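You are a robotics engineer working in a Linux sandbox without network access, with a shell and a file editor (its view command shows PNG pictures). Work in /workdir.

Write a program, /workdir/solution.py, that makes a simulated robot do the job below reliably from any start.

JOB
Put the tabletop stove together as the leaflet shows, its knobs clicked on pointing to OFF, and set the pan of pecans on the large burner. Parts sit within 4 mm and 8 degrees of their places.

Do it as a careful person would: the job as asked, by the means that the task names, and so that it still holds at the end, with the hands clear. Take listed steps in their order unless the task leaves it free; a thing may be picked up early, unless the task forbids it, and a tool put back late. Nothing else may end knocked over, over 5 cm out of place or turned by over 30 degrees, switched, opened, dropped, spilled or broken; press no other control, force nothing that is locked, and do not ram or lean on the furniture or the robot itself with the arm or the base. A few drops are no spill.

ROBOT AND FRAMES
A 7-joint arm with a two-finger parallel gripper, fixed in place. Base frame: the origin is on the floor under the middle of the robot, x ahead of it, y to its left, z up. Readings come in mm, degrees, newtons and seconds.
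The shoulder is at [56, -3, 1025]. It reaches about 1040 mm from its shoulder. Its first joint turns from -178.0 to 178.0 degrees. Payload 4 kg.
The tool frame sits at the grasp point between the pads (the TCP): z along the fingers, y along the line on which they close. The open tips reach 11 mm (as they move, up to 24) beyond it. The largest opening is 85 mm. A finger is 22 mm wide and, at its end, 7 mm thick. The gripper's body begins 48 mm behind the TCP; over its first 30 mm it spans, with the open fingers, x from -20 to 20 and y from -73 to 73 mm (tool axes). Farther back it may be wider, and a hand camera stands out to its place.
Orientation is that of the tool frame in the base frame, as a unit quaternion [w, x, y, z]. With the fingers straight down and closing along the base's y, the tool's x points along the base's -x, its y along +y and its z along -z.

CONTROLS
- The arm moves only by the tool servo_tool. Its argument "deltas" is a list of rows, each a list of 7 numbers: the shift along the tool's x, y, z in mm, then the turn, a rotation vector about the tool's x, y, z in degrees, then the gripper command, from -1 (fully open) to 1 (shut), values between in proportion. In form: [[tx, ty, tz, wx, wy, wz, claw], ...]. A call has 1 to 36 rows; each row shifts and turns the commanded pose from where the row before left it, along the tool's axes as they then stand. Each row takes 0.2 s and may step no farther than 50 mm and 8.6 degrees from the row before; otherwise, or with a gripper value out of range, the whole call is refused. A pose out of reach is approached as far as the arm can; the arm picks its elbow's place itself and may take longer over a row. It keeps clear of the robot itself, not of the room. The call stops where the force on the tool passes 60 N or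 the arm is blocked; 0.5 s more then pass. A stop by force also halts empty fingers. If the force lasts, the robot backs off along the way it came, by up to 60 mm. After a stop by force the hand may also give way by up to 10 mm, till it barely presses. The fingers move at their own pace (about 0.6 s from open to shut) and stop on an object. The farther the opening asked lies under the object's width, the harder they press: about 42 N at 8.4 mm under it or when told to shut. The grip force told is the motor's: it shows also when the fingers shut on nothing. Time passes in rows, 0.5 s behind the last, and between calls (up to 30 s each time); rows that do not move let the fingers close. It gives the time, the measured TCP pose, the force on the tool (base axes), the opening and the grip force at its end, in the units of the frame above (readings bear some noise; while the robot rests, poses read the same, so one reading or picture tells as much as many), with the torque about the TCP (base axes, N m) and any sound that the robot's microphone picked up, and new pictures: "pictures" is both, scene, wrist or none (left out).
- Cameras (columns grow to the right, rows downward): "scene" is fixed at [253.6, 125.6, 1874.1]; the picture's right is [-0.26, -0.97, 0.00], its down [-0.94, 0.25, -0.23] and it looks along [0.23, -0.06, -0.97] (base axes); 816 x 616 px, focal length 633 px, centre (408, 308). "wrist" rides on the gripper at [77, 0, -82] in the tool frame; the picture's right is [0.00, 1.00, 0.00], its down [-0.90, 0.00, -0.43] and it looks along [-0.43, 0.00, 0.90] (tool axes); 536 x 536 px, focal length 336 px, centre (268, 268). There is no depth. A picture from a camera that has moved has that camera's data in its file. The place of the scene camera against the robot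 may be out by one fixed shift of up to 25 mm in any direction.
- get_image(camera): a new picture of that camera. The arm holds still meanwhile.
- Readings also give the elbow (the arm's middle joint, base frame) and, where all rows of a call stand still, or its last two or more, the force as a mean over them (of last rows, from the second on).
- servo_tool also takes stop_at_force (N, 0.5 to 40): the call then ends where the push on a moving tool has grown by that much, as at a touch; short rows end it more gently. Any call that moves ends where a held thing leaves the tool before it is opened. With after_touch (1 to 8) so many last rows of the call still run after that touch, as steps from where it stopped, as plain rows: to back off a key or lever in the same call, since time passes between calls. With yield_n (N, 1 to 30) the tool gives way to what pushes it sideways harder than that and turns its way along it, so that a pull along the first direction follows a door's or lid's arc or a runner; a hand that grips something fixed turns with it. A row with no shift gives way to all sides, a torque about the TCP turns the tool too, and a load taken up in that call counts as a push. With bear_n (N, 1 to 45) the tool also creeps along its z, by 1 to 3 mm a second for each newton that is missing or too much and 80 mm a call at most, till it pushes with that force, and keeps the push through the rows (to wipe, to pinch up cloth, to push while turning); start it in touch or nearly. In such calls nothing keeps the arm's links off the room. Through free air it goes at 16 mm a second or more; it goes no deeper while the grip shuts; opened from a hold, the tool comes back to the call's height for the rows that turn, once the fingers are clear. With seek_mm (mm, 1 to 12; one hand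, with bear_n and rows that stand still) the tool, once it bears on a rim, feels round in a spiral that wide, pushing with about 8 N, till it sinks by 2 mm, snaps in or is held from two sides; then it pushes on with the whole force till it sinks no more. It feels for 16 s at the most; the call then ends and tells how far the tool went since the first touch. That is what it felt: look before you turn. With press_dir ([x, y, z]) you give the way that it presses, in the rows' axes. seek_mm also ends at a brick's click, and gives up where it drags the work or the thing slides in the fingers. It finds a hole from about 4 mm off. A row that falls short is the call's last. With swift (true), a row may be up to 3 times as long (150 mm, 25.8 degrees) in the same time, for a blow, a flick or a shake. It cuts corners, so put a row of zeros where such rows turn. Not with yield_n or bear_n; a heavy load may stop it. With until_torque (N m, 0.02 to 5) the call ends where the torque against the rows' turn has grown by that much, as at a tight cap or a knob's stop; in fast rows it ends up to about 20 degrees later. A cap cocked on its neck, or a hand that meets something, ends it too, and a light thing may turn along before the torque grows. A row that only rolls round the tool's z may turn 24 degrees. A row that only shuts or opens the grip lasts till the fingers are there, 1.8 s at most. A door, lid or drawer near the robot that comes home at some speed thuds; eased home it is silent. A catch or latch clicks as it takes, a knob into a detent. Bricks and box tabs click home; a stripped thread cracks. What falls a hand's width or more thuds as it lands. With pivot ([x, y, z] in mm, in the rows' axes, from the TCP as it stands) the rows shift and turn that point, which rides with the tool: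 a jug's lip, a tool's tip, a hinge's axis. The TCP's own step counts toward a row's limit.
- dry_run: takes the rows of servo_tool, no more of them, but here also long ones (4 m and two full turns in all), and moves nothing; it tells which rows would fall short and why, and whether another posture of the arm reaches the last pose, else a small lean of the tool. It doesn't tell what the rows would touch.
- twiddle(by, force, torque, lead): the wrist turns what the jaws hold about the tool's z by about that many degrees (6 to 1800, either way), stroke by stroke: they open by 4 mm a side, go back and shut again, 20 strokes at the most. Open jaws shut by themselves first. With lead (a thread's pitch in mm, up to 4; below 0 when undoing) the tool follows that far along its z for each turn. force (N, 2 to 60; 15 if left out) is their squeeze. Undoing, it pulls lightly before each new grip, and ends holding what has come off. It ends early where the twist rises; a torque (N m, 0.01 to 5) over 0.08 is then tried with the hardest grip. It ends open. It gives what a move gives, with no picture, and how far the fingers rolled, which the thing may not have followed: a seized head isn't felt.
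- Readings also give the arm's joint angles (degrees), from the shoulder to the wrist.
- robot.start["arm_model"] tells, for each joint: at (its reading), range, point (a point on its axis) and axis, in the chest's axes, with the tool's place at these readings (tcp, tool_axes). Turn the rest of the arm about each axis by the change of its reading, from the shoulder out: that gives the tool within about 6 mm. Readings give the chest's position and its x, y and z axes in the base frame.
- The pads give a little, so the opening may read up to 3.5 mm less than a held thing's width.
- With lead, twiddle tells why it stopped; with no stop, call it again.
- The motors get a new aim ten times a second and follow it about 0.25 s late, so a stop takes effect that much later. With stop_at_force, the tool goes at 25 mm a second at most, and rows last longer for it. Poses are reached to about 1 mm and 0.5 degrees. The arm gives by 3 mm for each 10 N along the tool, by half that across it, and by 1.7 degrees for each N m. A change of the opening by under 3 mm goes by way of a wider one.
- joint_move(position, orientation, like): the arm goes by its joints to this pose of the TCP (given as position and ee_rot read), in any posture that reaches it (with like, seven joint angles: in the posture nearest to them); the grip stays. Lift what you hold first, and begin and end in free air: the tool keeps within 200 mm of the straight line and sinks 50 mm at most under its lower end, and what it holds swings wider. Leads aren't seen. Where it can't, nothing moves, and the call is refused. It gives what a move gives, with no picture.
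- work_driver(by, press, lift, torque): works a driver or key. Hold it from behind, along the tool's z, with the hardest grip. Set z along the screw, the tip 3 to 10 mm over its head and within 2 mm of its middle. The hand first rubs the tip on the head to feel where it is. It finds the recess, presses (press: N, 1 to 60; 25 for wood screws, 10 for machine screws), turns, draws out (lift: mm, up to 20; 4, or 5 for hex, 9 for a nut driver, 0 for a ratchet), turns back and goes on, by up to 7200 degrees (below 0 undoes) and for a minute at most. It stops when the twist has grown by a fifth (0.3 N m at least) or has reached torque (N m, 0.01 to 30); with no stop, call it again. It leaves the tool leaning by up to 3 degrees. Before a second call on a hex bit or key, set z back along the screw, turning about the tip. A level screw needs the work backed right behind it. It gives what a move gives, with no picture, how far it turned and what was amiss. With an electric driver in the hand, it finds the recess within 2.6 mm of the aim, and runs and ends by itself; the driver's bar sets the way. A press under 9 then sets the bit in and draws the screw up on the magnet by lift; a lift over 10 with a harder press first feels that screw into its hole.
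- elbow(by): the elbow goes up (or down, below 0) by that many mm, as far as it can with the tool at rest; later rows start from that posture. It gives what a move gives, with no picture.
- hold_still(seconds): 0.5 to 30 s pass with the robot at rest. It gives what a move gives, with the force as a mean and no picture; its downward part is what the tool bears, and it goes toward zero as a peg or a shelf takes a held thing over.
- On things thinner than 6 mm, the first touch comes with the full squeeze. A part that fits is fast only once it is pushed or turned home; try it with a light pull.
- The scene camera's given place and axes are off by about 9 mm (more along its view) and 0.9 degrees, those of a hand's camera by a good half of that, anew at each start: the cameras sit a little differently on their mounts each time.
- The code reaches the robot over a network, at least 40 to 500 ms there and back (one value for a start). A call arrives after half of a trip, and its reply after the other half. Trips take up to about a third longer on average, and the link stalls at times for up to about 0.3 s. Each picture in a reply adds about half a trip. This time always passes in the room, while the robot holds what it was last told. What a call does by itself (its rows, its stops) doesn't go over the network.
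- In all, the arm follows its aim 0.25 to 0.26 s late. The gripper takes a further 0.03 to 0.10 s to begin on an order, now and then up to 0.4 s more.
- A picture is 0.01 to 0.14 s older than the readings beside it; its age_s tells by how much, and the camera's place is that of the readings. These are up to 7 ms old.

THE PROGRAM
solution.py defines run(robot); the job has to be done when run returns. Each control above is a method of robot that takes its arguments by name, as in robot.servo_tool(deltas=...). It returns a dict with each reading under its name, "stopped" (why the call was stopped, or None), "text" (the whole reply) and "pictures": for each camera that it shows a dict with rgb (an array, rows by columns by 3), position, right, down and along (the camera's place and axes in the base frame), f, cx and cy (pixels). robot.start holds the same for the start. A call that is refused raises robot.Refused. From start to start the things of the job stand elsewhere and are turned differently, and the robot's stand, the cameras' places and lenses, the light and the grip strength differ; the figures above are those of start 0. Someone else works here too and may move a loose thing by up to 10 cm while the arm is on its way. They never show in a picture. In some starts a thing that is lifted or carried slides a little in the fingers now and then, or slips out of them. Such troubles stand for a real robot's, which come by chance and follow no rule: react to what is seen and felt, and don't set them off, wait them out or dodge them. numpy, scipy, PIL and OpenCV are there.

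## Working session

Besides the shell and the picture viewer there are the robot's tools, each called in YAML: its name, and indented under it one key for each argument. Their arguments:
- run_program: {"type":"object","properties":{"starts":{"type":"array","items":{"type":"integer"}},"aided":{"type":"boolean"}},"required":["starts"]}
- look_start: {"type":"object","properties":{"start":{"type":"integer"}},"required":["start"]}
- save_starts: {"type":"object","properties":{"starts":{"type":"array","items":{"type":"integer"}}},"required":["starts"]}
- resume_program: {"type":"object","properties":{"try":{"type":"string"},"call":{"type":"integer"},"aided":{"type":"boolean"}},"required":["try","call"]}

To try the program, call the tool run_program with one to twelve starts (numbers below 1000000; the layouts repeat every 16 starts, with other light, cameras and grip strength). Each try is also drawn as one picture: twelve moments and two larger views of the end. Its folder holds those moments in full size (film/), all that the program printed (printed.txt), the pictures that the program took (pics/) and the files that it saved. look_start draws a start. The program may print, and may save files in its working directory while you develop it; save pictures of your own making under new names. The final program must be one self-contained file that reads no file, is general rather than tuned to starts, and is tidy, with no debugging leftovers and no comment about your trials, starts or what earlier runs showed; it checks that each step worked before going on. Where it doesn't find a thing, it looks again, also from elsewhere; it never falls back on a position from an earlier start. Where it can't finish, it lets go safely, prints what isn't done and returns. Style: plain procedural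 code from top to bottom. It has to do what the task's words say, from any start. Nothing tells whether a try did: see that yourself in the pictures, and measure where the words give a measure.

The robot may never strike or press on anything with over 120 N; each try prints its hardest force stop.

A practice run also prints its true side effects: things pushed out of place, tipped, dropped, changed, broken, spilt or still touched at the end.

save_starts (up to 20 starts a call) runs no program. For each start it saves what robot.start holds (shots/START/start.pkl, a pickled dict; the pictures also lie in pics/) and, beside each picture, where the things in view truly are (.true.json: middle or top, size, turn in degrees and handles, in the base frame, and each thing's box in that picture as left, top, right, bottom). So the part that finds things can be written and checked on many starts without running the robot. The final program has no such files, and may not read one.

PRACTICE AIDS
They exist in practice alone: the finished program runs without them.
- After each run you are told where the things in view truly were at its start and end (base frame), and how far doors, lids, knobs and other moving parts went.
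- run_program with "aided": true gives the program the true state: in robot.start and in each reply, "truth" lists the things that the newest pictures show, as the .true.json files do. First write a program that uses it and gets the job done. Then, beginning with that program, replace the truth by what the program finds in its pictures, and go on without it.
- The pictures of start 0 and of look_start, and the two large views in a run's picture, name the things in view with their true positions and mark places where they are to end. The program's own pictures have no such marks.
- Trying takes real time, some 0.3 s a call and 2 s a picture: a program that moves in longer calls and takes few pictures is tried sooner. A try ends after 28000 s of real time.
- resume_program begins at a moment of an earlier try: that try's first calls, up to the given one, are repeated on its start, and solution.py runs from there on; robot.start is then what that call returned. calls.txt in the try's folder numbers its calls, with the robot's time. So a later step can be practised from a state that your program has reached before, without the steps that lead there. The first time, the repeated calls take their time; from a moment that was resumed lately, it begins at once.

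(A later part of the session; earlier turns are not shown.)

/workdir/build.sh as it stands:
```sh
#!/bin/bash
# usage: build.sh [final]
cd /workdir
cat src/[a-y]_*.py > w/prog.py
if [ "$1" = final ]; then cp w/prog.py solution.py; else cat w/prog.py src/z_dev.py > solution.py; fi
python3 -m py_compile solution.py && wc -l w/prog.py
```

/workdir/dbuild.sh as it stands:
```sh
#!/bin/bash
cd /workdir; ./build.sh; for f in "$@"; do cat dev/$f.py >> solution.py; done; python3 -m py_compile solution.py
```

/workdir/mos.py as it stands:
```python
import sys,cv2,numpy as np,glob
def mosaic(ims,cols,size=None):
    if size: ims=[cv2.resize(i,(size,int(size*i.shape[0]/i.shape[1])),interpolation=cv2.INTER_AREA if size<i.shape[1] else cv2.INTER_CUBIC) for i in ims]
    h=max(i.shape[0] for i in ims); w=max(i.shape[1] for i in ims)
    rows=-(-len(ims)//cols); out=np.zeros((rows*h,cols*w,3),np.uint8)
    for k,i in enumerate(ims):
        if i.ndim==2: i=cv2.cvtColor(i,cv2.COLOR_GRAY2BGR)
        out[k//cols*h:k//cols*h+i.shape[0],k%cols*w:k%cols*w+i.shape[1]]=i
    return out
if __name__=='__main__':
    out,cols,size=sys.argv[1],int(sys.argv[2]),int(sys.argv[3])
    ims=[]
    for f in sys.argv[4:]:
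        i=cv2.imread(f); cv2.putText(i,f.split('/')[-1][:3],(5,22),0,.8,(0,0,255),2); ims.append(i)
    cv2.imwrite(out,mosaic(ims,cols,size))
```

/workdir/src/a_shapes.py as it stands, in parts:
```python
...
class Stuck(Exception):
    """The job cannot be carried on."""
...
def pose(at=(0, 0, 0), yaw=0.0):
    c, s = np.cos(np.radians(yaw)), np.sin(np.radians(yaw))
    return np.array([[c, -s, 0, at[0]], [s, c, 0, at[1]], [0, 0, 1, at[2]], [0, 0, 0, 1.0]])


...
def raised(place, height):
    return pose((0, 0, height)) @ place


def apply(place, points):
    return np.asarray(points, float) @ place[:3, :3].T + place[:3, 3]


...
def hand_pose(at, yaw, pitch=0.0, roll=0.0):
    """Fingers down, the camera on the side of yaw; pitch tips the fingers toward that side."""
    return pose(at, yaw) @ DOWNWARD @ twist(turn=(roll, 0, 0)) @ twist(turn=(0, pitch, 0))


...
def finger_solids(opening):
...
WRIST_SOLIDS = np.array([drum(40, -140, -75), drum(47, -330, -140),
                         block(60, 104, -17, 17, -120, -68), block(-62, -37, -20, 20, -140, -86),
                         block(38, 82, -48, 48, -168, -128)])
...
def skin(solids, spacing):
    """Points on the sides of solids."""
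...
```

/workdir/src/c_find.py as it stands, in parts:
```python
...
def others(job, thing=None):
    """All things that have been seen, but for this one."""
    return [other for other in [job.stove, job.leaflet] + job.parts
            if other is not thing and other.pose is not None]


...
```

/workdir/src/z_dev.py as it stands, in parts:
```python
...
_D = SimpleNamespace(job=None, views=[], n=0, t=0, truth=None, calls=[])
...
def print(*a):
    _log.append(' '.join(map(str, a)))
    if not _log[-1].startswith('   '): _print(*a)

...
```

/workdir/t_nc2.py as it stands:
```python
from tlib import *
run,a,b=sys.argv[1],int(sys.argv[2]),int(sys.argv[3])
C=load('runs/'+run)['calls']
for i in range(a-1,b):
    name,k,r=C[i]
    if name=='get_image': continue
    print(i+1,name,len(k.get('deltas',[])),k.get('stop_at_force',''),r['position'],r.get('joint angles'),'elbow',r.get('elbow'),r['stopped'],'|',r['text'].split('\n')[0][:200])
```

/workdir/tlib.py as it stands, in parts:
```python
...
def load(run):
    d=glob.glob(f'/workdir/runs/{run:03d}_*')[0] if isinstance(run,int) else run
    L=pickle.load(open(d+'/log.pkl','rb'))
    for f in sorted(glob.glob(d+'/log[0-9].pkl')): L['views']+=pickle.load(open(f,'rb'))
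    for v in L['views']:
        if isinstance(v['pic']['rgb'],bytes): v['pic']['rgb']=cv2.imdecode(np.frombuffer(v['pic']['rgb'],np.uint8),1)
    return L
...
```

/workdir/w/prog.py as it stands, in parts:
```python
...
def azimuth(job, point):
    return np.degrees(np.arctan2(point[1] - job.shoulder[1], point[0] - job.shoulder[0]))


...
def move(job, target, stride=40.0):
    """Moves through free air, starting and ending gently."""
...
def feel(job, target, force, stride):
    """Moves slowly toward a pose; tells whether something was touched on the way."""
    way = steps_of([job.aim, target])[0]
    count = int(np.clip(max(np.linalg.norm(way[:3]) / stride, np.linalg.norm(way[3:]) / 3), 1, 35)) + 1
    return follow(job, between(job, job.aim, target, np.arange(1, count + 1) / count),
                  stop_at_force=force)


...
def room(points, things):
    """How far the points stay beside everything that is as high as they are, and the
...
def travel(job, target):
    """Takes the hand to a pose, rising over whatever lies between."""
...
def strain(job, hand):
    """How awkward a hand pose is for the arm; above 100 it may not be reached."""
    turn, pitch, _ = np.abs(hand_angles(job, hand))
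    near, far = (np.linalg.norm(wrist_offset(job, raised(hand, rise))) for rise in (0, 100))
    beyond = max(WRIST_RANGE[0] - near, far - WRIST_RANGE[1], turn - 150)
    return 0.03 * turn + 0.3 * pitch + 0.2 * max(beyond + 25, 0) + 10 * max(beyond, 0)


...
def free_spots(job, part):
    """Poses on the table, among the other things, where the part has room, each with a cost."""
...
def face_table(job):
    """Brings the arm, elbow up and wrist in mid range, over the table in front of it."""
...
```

View /workdir/w/o.png

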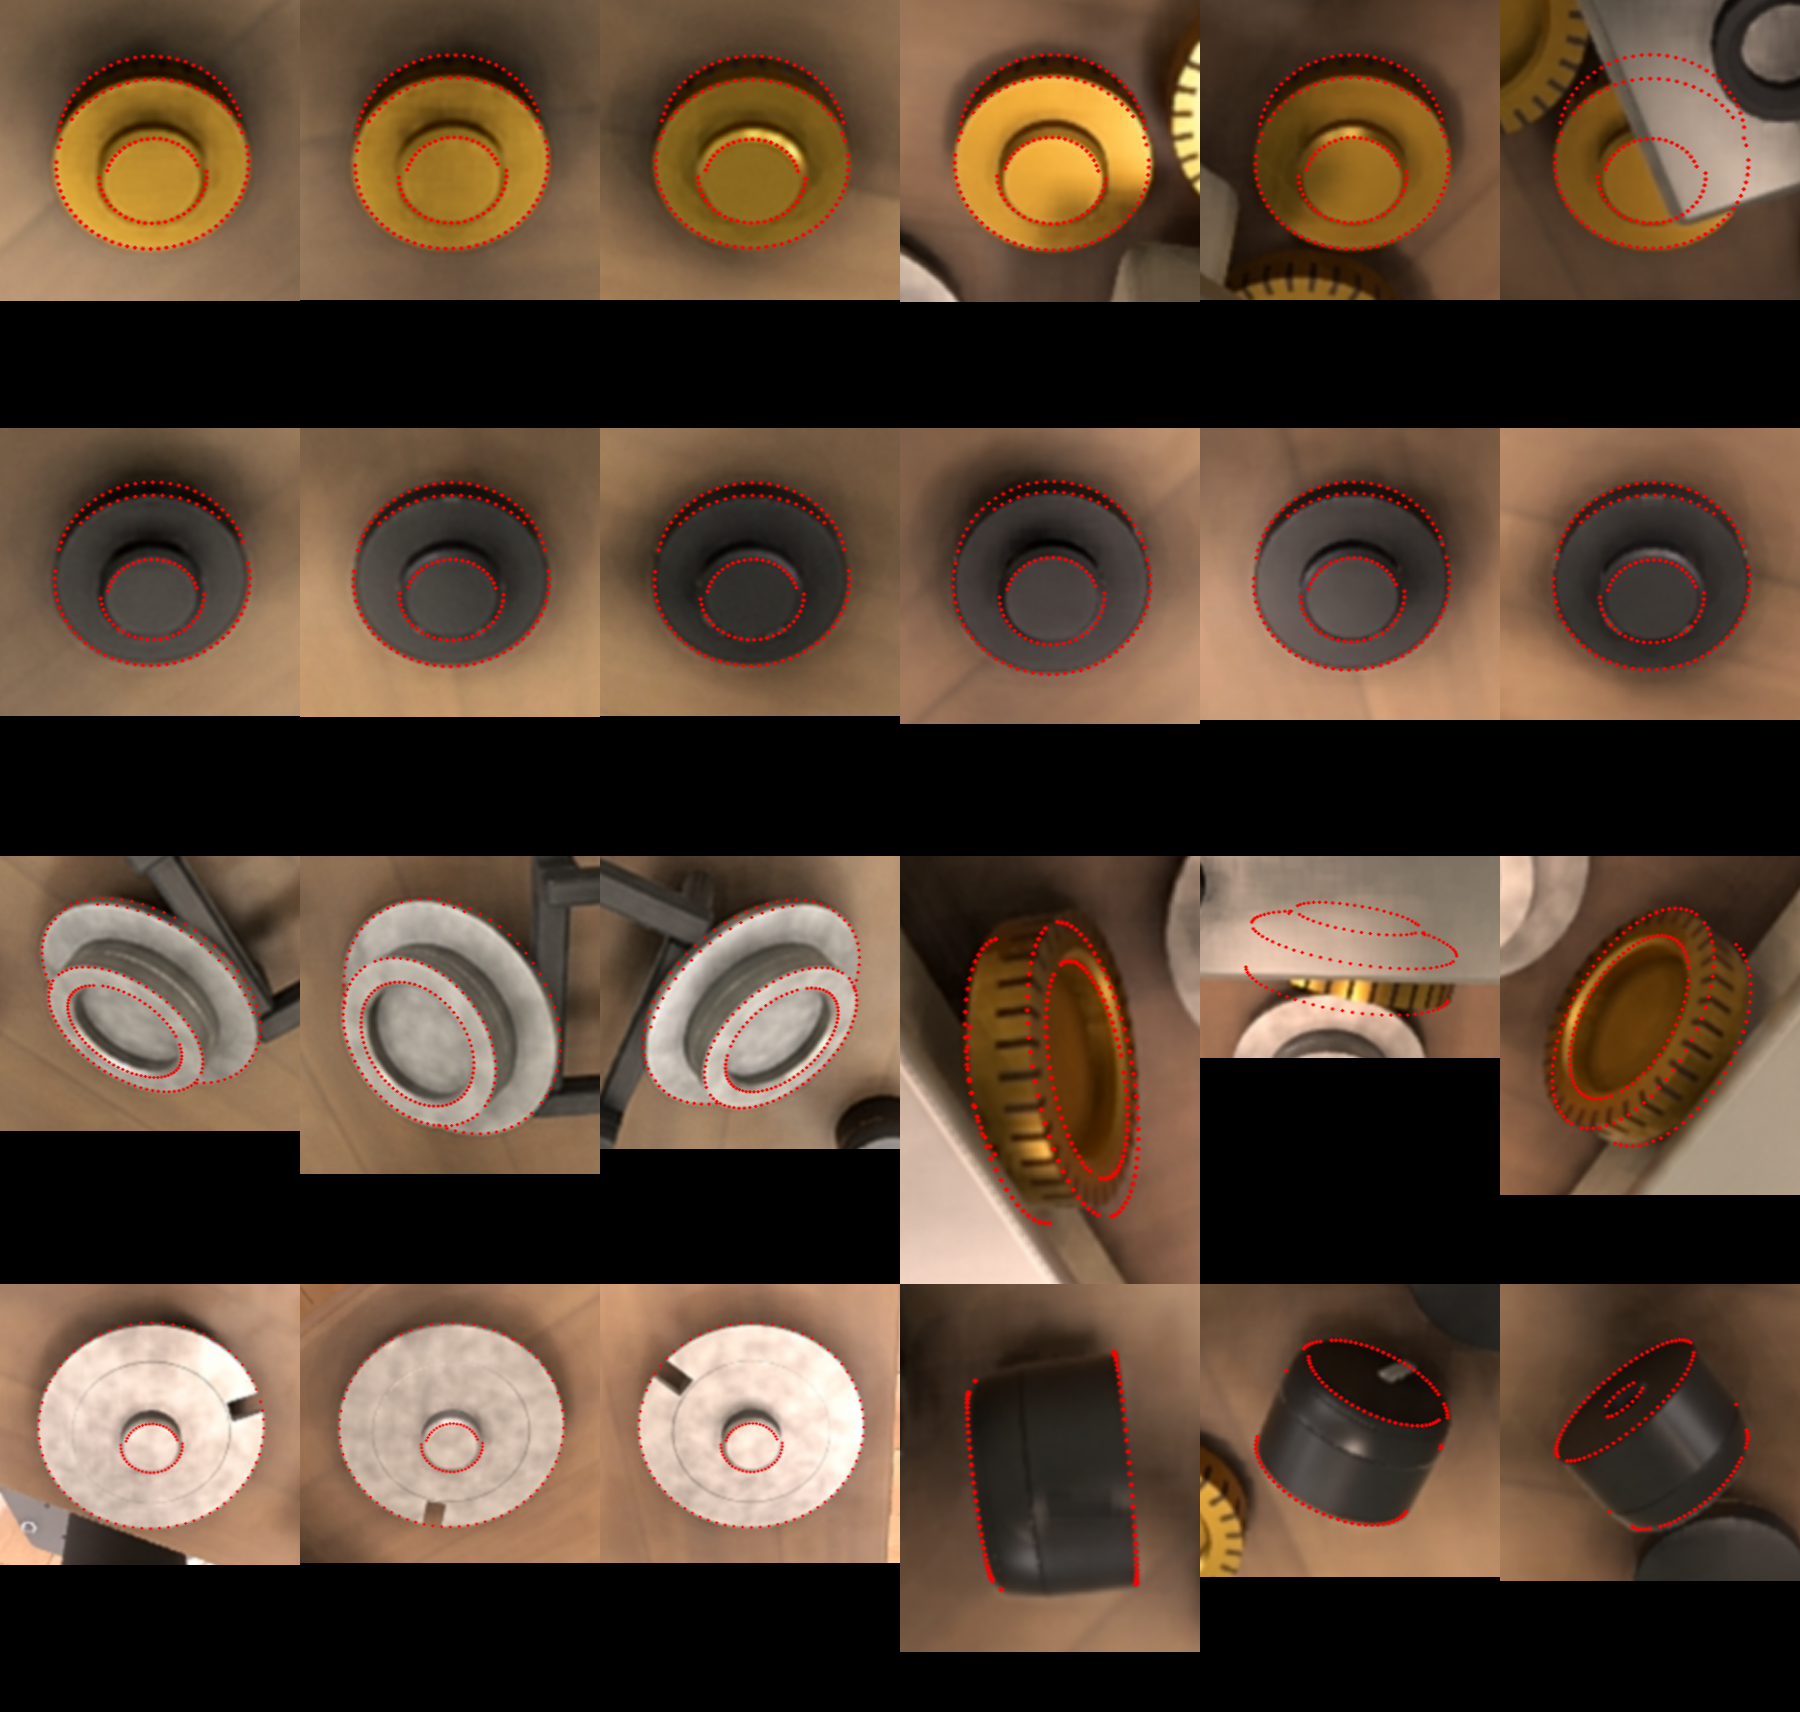

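```bash
cd /workdir && cat > t_j.py <<'E'
from tlib import *
for run in sys.argv[1:]:
    C=load('runs/'+run)['calls']
    J=np.array([r['joint angles'] for n,k,r in C if 'joint angles' in r])
    print(run,len(J),'min',J.min(0),'max',J.max(0))
E
python3 t_j.py 005_start9 004_start7 016_start10 016_start0 016_start7; python3 t_nc2.py 016_start0 1 132 | awk 'NR%2==0' | cut -c1-130
cat > dev/touch.py <<'E'

def assemble(job):
    at = job.stove.pose[:3, 3] + (-20, 0, 0)
    spots = free_spots(job, job.parts[5])
    print([s[0][:2, 3].round().tolist() for s in spots[::4]])
    job.asked_opening = 46
    pts = np.vstack([skin(finger_solids(46), 6), skin(WRIST_SOLIDS, 15)])
    best = None
    for pitches in ((-40, -50, -60), (60, 70, 80)):
        best = None
        for x in range(350, 900, 30):
            for y in range(-620, 620, 30):
                if not cv2.pointPolygonTest(cv2.convexHull(job.table_points[:, :2].astype(np.float32)), (float(x), float(y)), True) > -40: continue
                for turn in (-110, -90, -70, 70, 90, 110):
                    h = hand_pose((x, y, job.table), azimuth(job, (x, y)) + turn, pitches[-1])
                    if strain(job, h) > 32: continue
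                    h = raised(h, job.table - apply(h, pts)[:, 2].min())
                    c = room(apply(h, pts[::3]), others(job))[0]
                    if best is None or c > best[0]: best = c, (x, y), turn
        print(best)
        for pitch in pitches:
            h = hand_pose((*best[1], job.table), azimuth(job, best[1]) + best[2], pitch)
            P = apply(h, pts); h = raised(h, job.table - P[:, 2].min())
            travel(job, raised(h, 40))
            stopped = feel(job, raised(h, -25), 3, 1.5)
            r = _D.calls[-1][2]
            print(pitch, bool(stopped), 'model lowest', pts[P[:, 2].argmin()].round(), 'at', round(apply(job.hand, pts)[:, 2].min() - job.table, 1), 'tcp', round(job.hand[2, 3] - job.table, 1), 'F', r['contact_force'], 'T', r['wrist_torque'], r['joint angles'])
            move(job, raised(h, 60))
        move(job, raised(job.aim, 150))
        face_table(job)
    raise Stuck('end')
E
./dbuild.sh touch
```

```text
3 servo_tool 17  [516.6, -35.1, 999.8] [-20.6, 13.7, -19.6, 102.9, 6.7, 48.5, -6.0] elbow [151.1, -39.9, 1432.7] None | t: 13.2
7 servo_tool 27  [611.6, -48.9, 972.0] [-9.3, 51.7, -12.5, 42.4, 8.5, 102.9, -4.1] elbow [385.1, -57.3, 1285.6] None | t: 27.1
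11 servo_tool 21  [612.8, -318.6, 1124.4] [-17.6, 42.9, 11.1, 32.3, 11.3, 96.1, -62.4] elbow [332.4, -89.8, 1334.4] None | t: 39.7
15 servo_tool 19  [614.3, 238.5, 1122.3] [0.1, 42.1, -38.9, 40.8, 6.9, 93.3, 62.4] elbow [336.5, -3.8, 1341.1] None | t: 62.2
19 servo_tool 9  [528.5, -433.7, 854.6] [-41.4, 54.3, 3.5, 55.3, -2.9, 70.3, 3.9] elbow [311.8, -229.7, 1273.9] None | t: 82.0
22 servo_tool 11 5 [528.3, -432.9, 774.0] [-41.4, 59.6, 3.4, 59.8, -3.3, 60.6, 4.2] elbow [328.6, -245.8, 1237.5] None | t: 89.4
24 servo_tool 17  [528.3, -432.1, 973.4] [-41.4, 50.0, 4.1, 42.3, -3.1, 87.7, 3.7] elbow [297.8, -216.7, 1295.7] None | t: 96.2
26 servo_tool 13  [927.9, -33.8, 862.4] [-40.2, 93.0, -76.3, 60.6, 9.5, 7.1, 78.0] elbow [374.2, -281.2, 1008.6] None | t: 105.5
28 servo_tool 13  [927.2, -33.2, 1000.2] [-39.7, 76.1, -69.7, 61.9, 3.7, 10.6, 66.3] elbow [366.8, -264.7, 1133.0] None | t: 110.3
31 servo_tool 15  [847.0, 0.1, 869.4] [-0.3, 64.6, -0.5, 32.9, 0.2, 64.5, 0.1] elbow [439.3, -9.0, 1206.1] None | t: 117.7
35 servo_tool 25  [771.8, -3.1, 878.0] [0.9, 63.6, -11.2, 32.6, 19.6, 80.7, 111.7] elbow [434.7, 1.1, 1213.7] None | t: 128.1
38 servo_tool 21  [766.8, -1.8, 877.2] [4.2, 76.8, 4.0, 1.9, 6.3, 103.6, 73.1] elbow [466.3, 24.2, 1122.3] None | t: 133.9
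40 servo_tool 19  [765.2, -2.0, 875.7] [4.0, 76.6, 7.3, 2.4, 2.6, 103.6, 68.1] elbow [468.0, 23.7, 1121.0] None | t: 136.5
42 servo_tool 19  [760.4, -2.0, 874.8] [4.0, 76.9, 18.9, 1.6, -9.4, 105.1, 57.3] elbow [467.7, 22.0, 1117.5] None | t: 140.3
44 servo_tool 33  [751.9, -1.9, 872.5] [3.5, 76.8, 53.7, 1.2, -46.6, 107.5, 30.7] elbow [471.1, 16.7, 1114.7] None | t: 146.7
47 servo_tool 23  [585.8, -329.7, 841.8] [0.7, 55.7, 62.5, 88.8, -66.0, 55.2, 46.4] elbow [408.2, -6.6, 1259.2] None | t: 154.5
51 servo_tool 11 5 [619.2, -359.6, 789.3] [-27.8, 73.1, 55.4, 52.5, -80.1, 91.5, -56.8] elbow [415.1, -195.6, 1143.6] None | t: 16
53 servo_tool 3  [618.9, -360.8, 764.5] [-28.1, 75.0, 54.2, 52.7, -80.5, 89.5, -55.5] elbow [418.1, -199.3, 1127.5] None | t: 172.
55 servo_tool 21  [621.0, -338.0, 982.6] [14.3, 48.7, 75.3, 88.1, -58.4, 48.2, 19.7] elbow [374.1, 72.1, 1300.3] None | t: 183.1
57 servo_tool 15  [626.1, -314.3, 852.4] [-52.4, 81.0, 9.4, 72.0, -102.6, 102.3, 151.3] elbow [307.9, -330.2, 1088.8] None | t: 19
59 servo_tool 15  [625.2, -313.4, 1000.7] [-52.1, 63.1, 9.6, 81.5, -101.7, 101.3, 143.0] elbow [286.4, -299.6, 1214.4] None | t: 1
62 servo_tool 15  [499.0, -333.8, 847.5] [-3.5, 44.6, 54.8, 103.3, -60.7, 43.4, 50.6] elbow [358.7, -25.6, 1323.3] None | t: 206.9
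66 servo_tool 25  [537.1, -356.5, 858.6] [-13.6, 48.8, 36.4, 75.6, -21.4, 58.2, 131.7] elbow [368.3, -80.1, 1299.9] None | t: 216.
69 servo_tool 25  [530.8, -364.1, 858.7] [-11.4, 61.4, 70.8, 76.2, -67.1, 83.0, -75.8] elbow [424.2, -80.8, 1220.0] None | t: 228.
72 servo_tool 25  [436.9, -319.3, 835.9] [-6.3, 38.6, 50.0, 114.7, -61.7, 34.1, 55.5] elbow [322.6, -36.6, 1350.5] None | t: 237.1
76 servo_tool 11 5 [470.0, -350.7, 792.0] [-12.6, 55.9, 52.1, 87.0, -48.1, 61.2, 35.0] elbow [400.1, -82.6, 1254.8] None | t: 247.
78 servo_tool 3  [472.4, -352.1, 768.2] [-13.1, 58.4, 51.2, 87.0, -50.4, 59.4, 36.1] elbow [410.9, -88.5, 1241.5] None | t: 251.6
80 servo_tool 25  [472.1, -311.1, 1000.8] [-63.9, 52.8, 5.6, 71.9, -60.1, 104.4, 134.6] elbow [202.8, -304.7, 1279.8] None | t: 26
82 servo_tool 3  [471.9, -309.9, 812.7] [-64.1, 71.3, 5.2, 70.6, -59.0, 95.0, 149.2] elbow [232.3, -361.0, 1156.2] None | t: 268.1
84 servo_tool 21  [433.7, -282.0, 1005.6] [6.0, 16.1, 55.1, 105.1, -21.4, 49.0, 21.0] elbow [179.3, 4.1, 1428.9] None | t: 276.9
88 servo_tool 9  [495.9, -282.6, 858.9] [-12.3, 50.1, 41.4, 75.4, -29.6, 75.9, 21.9] elbow [376.6, -75.8, 1292.4] None | t: 284.3
92 servo_tool 25  [492.2, -280.7, 859.0] [-11.9, 49.8, 42.0, 76.4, -30.1, 75.7, 23.0] elbow [374.8, -74.4, 1293.1] None | t: 297.1
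95 servo_tool 9  [490.3, -283.3, 910.4] [-1.6, 46.7, 68.1, 91.2, -54.9, 76.3, -73.3] elbow [370.9, -16.7, 1309.3] None | t: 305.6
97 servo_tool 19  [476.2, 267.5, 867.3] [49.2, 28.2, 22.6, 112.3, -25.6, 25.3, 23.5] elbow [191.7, 147.7, 1394.8] None | t: 314.6
101 servo_tool 11 5 [514.8, 291.2, 796.9] [45.2, 47.7, 22.4, 85.6, -21.5, 51.1, 19.7] elbow [283.3, 218.5, 1306.4] None | t: 325.6
103 servo_tool 3  [515.7, 292.2, 772.1] [44.9, 49.9, 21.5, 86.4, -22.1, 47.7, 20.0] elbow [290.9, 224.6, 1293.5] None | t: 329.5
105 servo_tool 21  [514.5, 292.6, 998.4] [109.6, 85.8, 92.4, 103.7, -14.3, 34.5, -73.2] elbow [-67.8, 400.5, 1047.8] None | t: 341
107 servo_tool 3  [515.1, 292.5, 809.3] [109.5, 106.2, 80.7, 97.8, -23.8, 36.3, -88.8] elbow [-64.2, 383.4, 901.8] None | t: 346.4
109 servo_tool 19  [475.6, 266.9, 1005.4] [78.3, 23.6, 64.6, 100.6, -32.1, 54.4, 29.5] elbow [104.3, 168.9, 1406.6] None | t: 356.
113 servo_tool 9  [582.4, 263.1, 888.1] [44.8, 58.7, 50.3, 53.7, -37.9, 91.8, 20.6] elbow [322.4, 249.1, 1238.2] None | t: 363.0
117 servo_tool 25  [557.5, 252.0, 885.7] [48.7, 56.0, 52.8, 63.1, -38.1, 87.9, 24.2] elbow [300.6, 255.1, 1256.1] None | t: 375.8
120 servo_tool 5  [565.3, 238.3, 909.5] [54.9, 54.2, 73.0, 81.6, -61.4, 84.1, -73.9] elbow [265.4, 273.3, 1264.1] None | t: 383.5
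123 servo_tool 9  [408.1, 250.9, 844.0] [68.9, 38.3, 50.1, 108.1, -37.4, 51.2, 39.7] elbow [159.9, 243.6, 1352.3] None | t: 394.7
126 servo_tool 11 5 [408.4, 251.7, 763.5] [63.0, 46.4, 41.7, 110.7, -46.9, 41.6, 47.2] elbow [205.2, 271.4, 1311.5] None | t: 402.
128 servo_tool 17  [409.8, 252.3, 963.6] [74.5, 29.1, 58.4, 97.2, -26.2, 69.0, 30.4] elbow [124.2, 198.7, 1389.8] None | t: 410.0
130 servo_tool 13  [463.3, 121.4, 877.6] [57.5, 28.1, 55.8, 120.2, -43.2, 37.5, 42.4] elbow [176.3, 165.7, 1392.7] None | t: 416.8
132 servo_tool 13  [463.1, 120.9, 1000.3] [73.1, 17.6, 72.3, 108.0, -23.7, 55.8, 24.7] elbow [106.2, 125.5, 1423.9] None | t: 421.
1327 w/prog.pyTraceback (most recent call last):
  File "/workdir/t_j.py", line 3, in <module>
    C=load('runs/'+run)['calls']
      ~~~~^^^^^^^^^^^^^
  File "/workdir/tlib.py", line 57, in load
    for v in L['views']:
             ~^^^^^^^^^
TypeError: list indices must be integers or slices, not str
```

run_program:
  starts: [0]
  aided: true

```text
start 0: the program ran to its end; ended at 187 s after 39 calls; force stops 0; side effects: none; picture: runs/017_start0/film.png
truly, at the start (base frame, mm): tabletop stove middle [514.0, -40.0, 787.0], turned -89.0 degrees; large burner base middle [515.0, 293.0, 753.0], turned 166.0 degrees; large flame ring middle [430.0, 454.0, 749.0], turned -32.0 degrees; large burner cap middle [409.0, 253.0, 747.0], turned -94.0 degrees; burner grate middle [673.0, 329.0, 769.0], turned 9.0 degrees; small burner base middle [527.0, -433.0, 753.0], turned -100.0 degrees; small flame ring middle [389.0, -386.0, 749.0], turned 99.0 degrees; small burner cap middle [625.0, -354.0, 747.0], turned -83.0 degrees; burner grate middle [793.0, -379.0, 769.0], turned -55.0 degrees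; pecan pan middle [794.0, -107.0, 781.0], turned 93.0 degrees; stove knob middle [514.0, 430.0, 752.0], turned 18.0 degrees; stove knob middle [472.0, -350.0, 752.0], turned 89.0 degrees
truly, at the end (base frame, mm): tabletop stove middle [514.0, -40.0, 787.0], turned -89.0 degrees; large burner base middle [515.0, 293.0, 753.0], turned 166.0 degrees; large flame ring middle [430.0, 454.0, 749.0], turned -32.0 degrees; large burner cap middle [409.0, 253.0, 747.0], turned -94.0 degrees; burner grate middle [673.0, 329.0, 769.0], turned 9.0 degrees; small burner base middle [527.0, -433.0, 753.0], turned -100.0 degrees; small flame ring middle [389.0, -386.0, 749.0], turned 99.0 degrees; small burner cap middle [625.0, -354.0, 747.0], turned -83.0 degrees; burner grate middle [793.0, -379.0, 769.0], turned -55.0 degrees; pecan pan middle [794.0, -107.0, 781.0], turned 93.0 degrees; stove knob middle [514.0, 430.0, 752.0], turned 18.0 degrees; stove knob middle [472.0, -350.0, 752.0], turned 89.0 degrees
[[624.0, -394.0], [624.0, -314.0], [584.0, -314.0], [584.0, -354.0], [624.0, -354.0], [544.0, -314.0], [904.0, -274.0], [704.0, -274.0], [904.0, -74.0], [704.0, -274.0]]
(100.0, (350, -410), -110)
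-40 True model lowest [11. 23. 21.] at -0.4 tcp 23.2 F [-0.4, 1.3, 1.0] T [0.01, 0.0, 0.0] [-73.5, 52.3, 7.3, 101.6, -64.6, 52.5, -33.4]
-50 True model lowest [104. -17. -68.] at -13.8 tcp 21.9 F [-0.5, -0.2, 1.2] T [-0.02, -0.01, 0.0] [-79.9, 57.4, 4.5, 99.7, -67.8, 59.6, -26.1]
-60 False model lowest [104. -17. -68.] at -26.7 tcp 29.7 F [0.6, 0.5, -0.5] T [0.02, 0.01, 0.0] [-85.2, 62.5, 2.0, 97.5, -69.8, 67.4, -21.0]
(100.0, (350, -410), 70)
60 True model lowest [-11.  30.  21.] at -0.3 tcp 20.0 F [0.4, 0.2, 1.6] T [-0.04, -0.02, -0.02] [-81.6, 63.6, 7.6, 97.8, -73.3, 71.0, 161.5]
70 True model lowest [-62.  20. -86.] at -11.4 tcp 17.4 F [-0.6, -1.0, 1.4] T [0.02, -0.01, 0.04] [-86.5, 70.6, 3.8, 92.5, -72.8, 77.8, 164.0]
80 False model lowest [-62.  20. -86.] at -25.2 tcp 20.9 F [-0.3, 0.5, -0.1] T [0.02, 0.0, -0.01] [-90.2, 77.1, 0.7, 88.4, -72.8, 84.8, 166.1]
Stopped: end.
Not in place: large burner base, small burner base, large flame ring, small flame ring, large burner cap, small burner cap, grate, grate, knob, knob, pan
calls 39 views 8 sim time 186.5 cpu 46
```

```bash
cd /workdir && python3 - <<'E'
s=open('dev/touch.py').read()
s=s.replace("c = room(apply(h, pts[::3]), others(job))[0]","c = min(room(apply(h, pts[::3]), others(job))[0], cv2.pointPolygonTest(cv2.convexHull(job.table_points[:, :2].astype(np.float32)), tuple(map(float, apply(h, (0, 0, -140))[:2])), True))")
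s=s.replace("True) > -40","True) > 0").replace("((-40, -50, -60), (60, 70, 80))","((-45, -50, -55, -60), (65, 70, 75, 80))")
open('dev/touch.py','w').write(s)
E
./dbuild.sh touch
```

```text
1327 w/prog.py
```

run_program:
  starts: [3]
  aided: true

```text
start 3: the program ran to its end; ended at 191 s after 45 calls; force stops 0; side effects: none; picture: runs/018_start3/film.png
truly, at the start (base frame, mm): tabletop stove middle [516.0, -132.0, 787.0], turned -90.0 degrees; large burner base middle [437.0, 147.0, 753.0], turned -42.0 degrees; large flame ring middle [508.0, 327.0, 749.0], turned -137.0 degrees; large burner cap middle [406.0, 288.0, 747.0], turned -30.0 degrees; burner grate middle [712.0, 234.0, 769.0], turned 77.0 degrees; small burner base middle [488.0, -397.0, 753.0], turned -79.0 degrees; small flame ring middle [434.0, -543.0, 749.0], turned 115.0 degrees; small burner cap middle [510.0, -487.0, 747.0], turned -103.0 degrees; burner grate middle [684.0, -493.0, 769.0], turned 149.0 degrees; pecan pan middle [838.0, -240.0, 781.0], turned 28.0 degrees; stove knob middle [567.0, 131.0, 752.0], turned -170.0 degrees; stove knob middle [404.0, -409.0, 752.0], turned -55.0 degrees
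truly, at the end (base frame, mm): tabletop stove middle [516.0, -132.0, 787.0], turned -90.0 degrees; large burner base middle [437.0, 147.0, 753.0], turned -42.0 degrees; large flame ring middle [508.0, 327.0, 749.0], turned -137.0 degrees; large burner cap middle [407.0, 288.0, 747.0], turned -30.0 degrees; burner grate middle [712.0, 234.0, 769.0], turned 77.0 degrees; small burner base middle [488.0, -397.0, 753.0], turned -79.0 degrees; small flame ring middle [434.0, -543.0, 749.0], turned 115.0 degrees; small burner cap middle [510.0, -487.0, 747.0], turned -103.0 degrees; burner grate middle [684.0, -493.0, 769.0], turned 149.0 degrees; pecan pan middle [838.0, -240.0, 781.0], turned 28.0 degrees; stove knob middle [565.0, 130.0, 752.0], turned -170.0 degrees; stove knob middle [404.0, -409.0, 752.0], turned -55.0 degrees
[[510.0, -485.0], [750.0, -125.0], [790.0, -125.0], [750.0, -85.0], [830.0, -125.0], [870.0, -125.0], [470.0, -485.0], [710.0, -165.0], [550.0, -445.0], [790.0, -85.0]]
(np.float64(58.45680164799856), (440, 310), -90)
-45 True model lowest [104. -17. -68.] at 11.0 tcp 37.1 F [0.9, -0.4, 1.1] T [-0.02, 0.03, -0.01] [9.4, 58.1, -9.8, 86.7, -37.4, 62.0, -40.7]
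-50 True model lowest [104. -17. -68.] at 0.5 tcp 36.3 F [0.7, -0.5, 0.4] T [0.0, 0.03, 0.01] [7.1, 61.0, -10.9, 84.7, -38.6, 65.3, -39.0]
-55 True model lowest [104. -17. -68.] at -10.7 tcp 35.5 F [0.1, 0.6, 0.8] T [0.01, 0.02, -0.04] [5.0, 64.3, -12.1, 82.2, -39.5, 69.1, -37.4]
-60 True model lowest [104. -17. -68.] at -22.0 tcp 34.4 F [0.2, 0.5, 0.7] T [0.03, 0.02, -0.03] [2.9, 67.7, -13.3, 79.9, -40.7, 72.6, -35.8]
(np.float64(25.097964780589564), (560, 130), -70)
65 True model lowest [-62.  20. -86.] at -0.9 tcp 18.7 F [-0.5, 0.4, 0.7] T [-0.04, 0.02, -0.06] [42.8, 67.8, -5.6, 92.3, 73.7, 74.6, -160.7]
70 True model lowest [-62.  20. -86.] at -8.0 tcp 21.3 F [-0.2, -0.4, -1.1] T [-0.04, -0.02, -0.03] [45.4, 70.8, -3.8, 90.3, 73.5, 78.3, -161.9]
75 True model lowest [-62.  20. -86.] at -8.4 tcp 29.1 F [-0.5, 0.0, 1.1] T [-0.01, -0.02, 0.02] [47.3, 72.9, -1.9, 88.9, 73.7, 81.3, -162.5]
80 True model lowest [-62.  20. -86.] at -9.2 tcp 36.9 F [-0.1, 0.5, 0.1] T [-0.01, 0.01, 0.01] [49.1, 75.4, -0.1, 86.6, 73.0, 84.9, -162.5]
Stopped: end.
Not in place: large burner base, small burner base, large flame ring, small flame ring, large burner cap, small burner cap, grate, grate, knob, knob, pan
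calls 45 views 8 sim time 191.2 cpu 35
```

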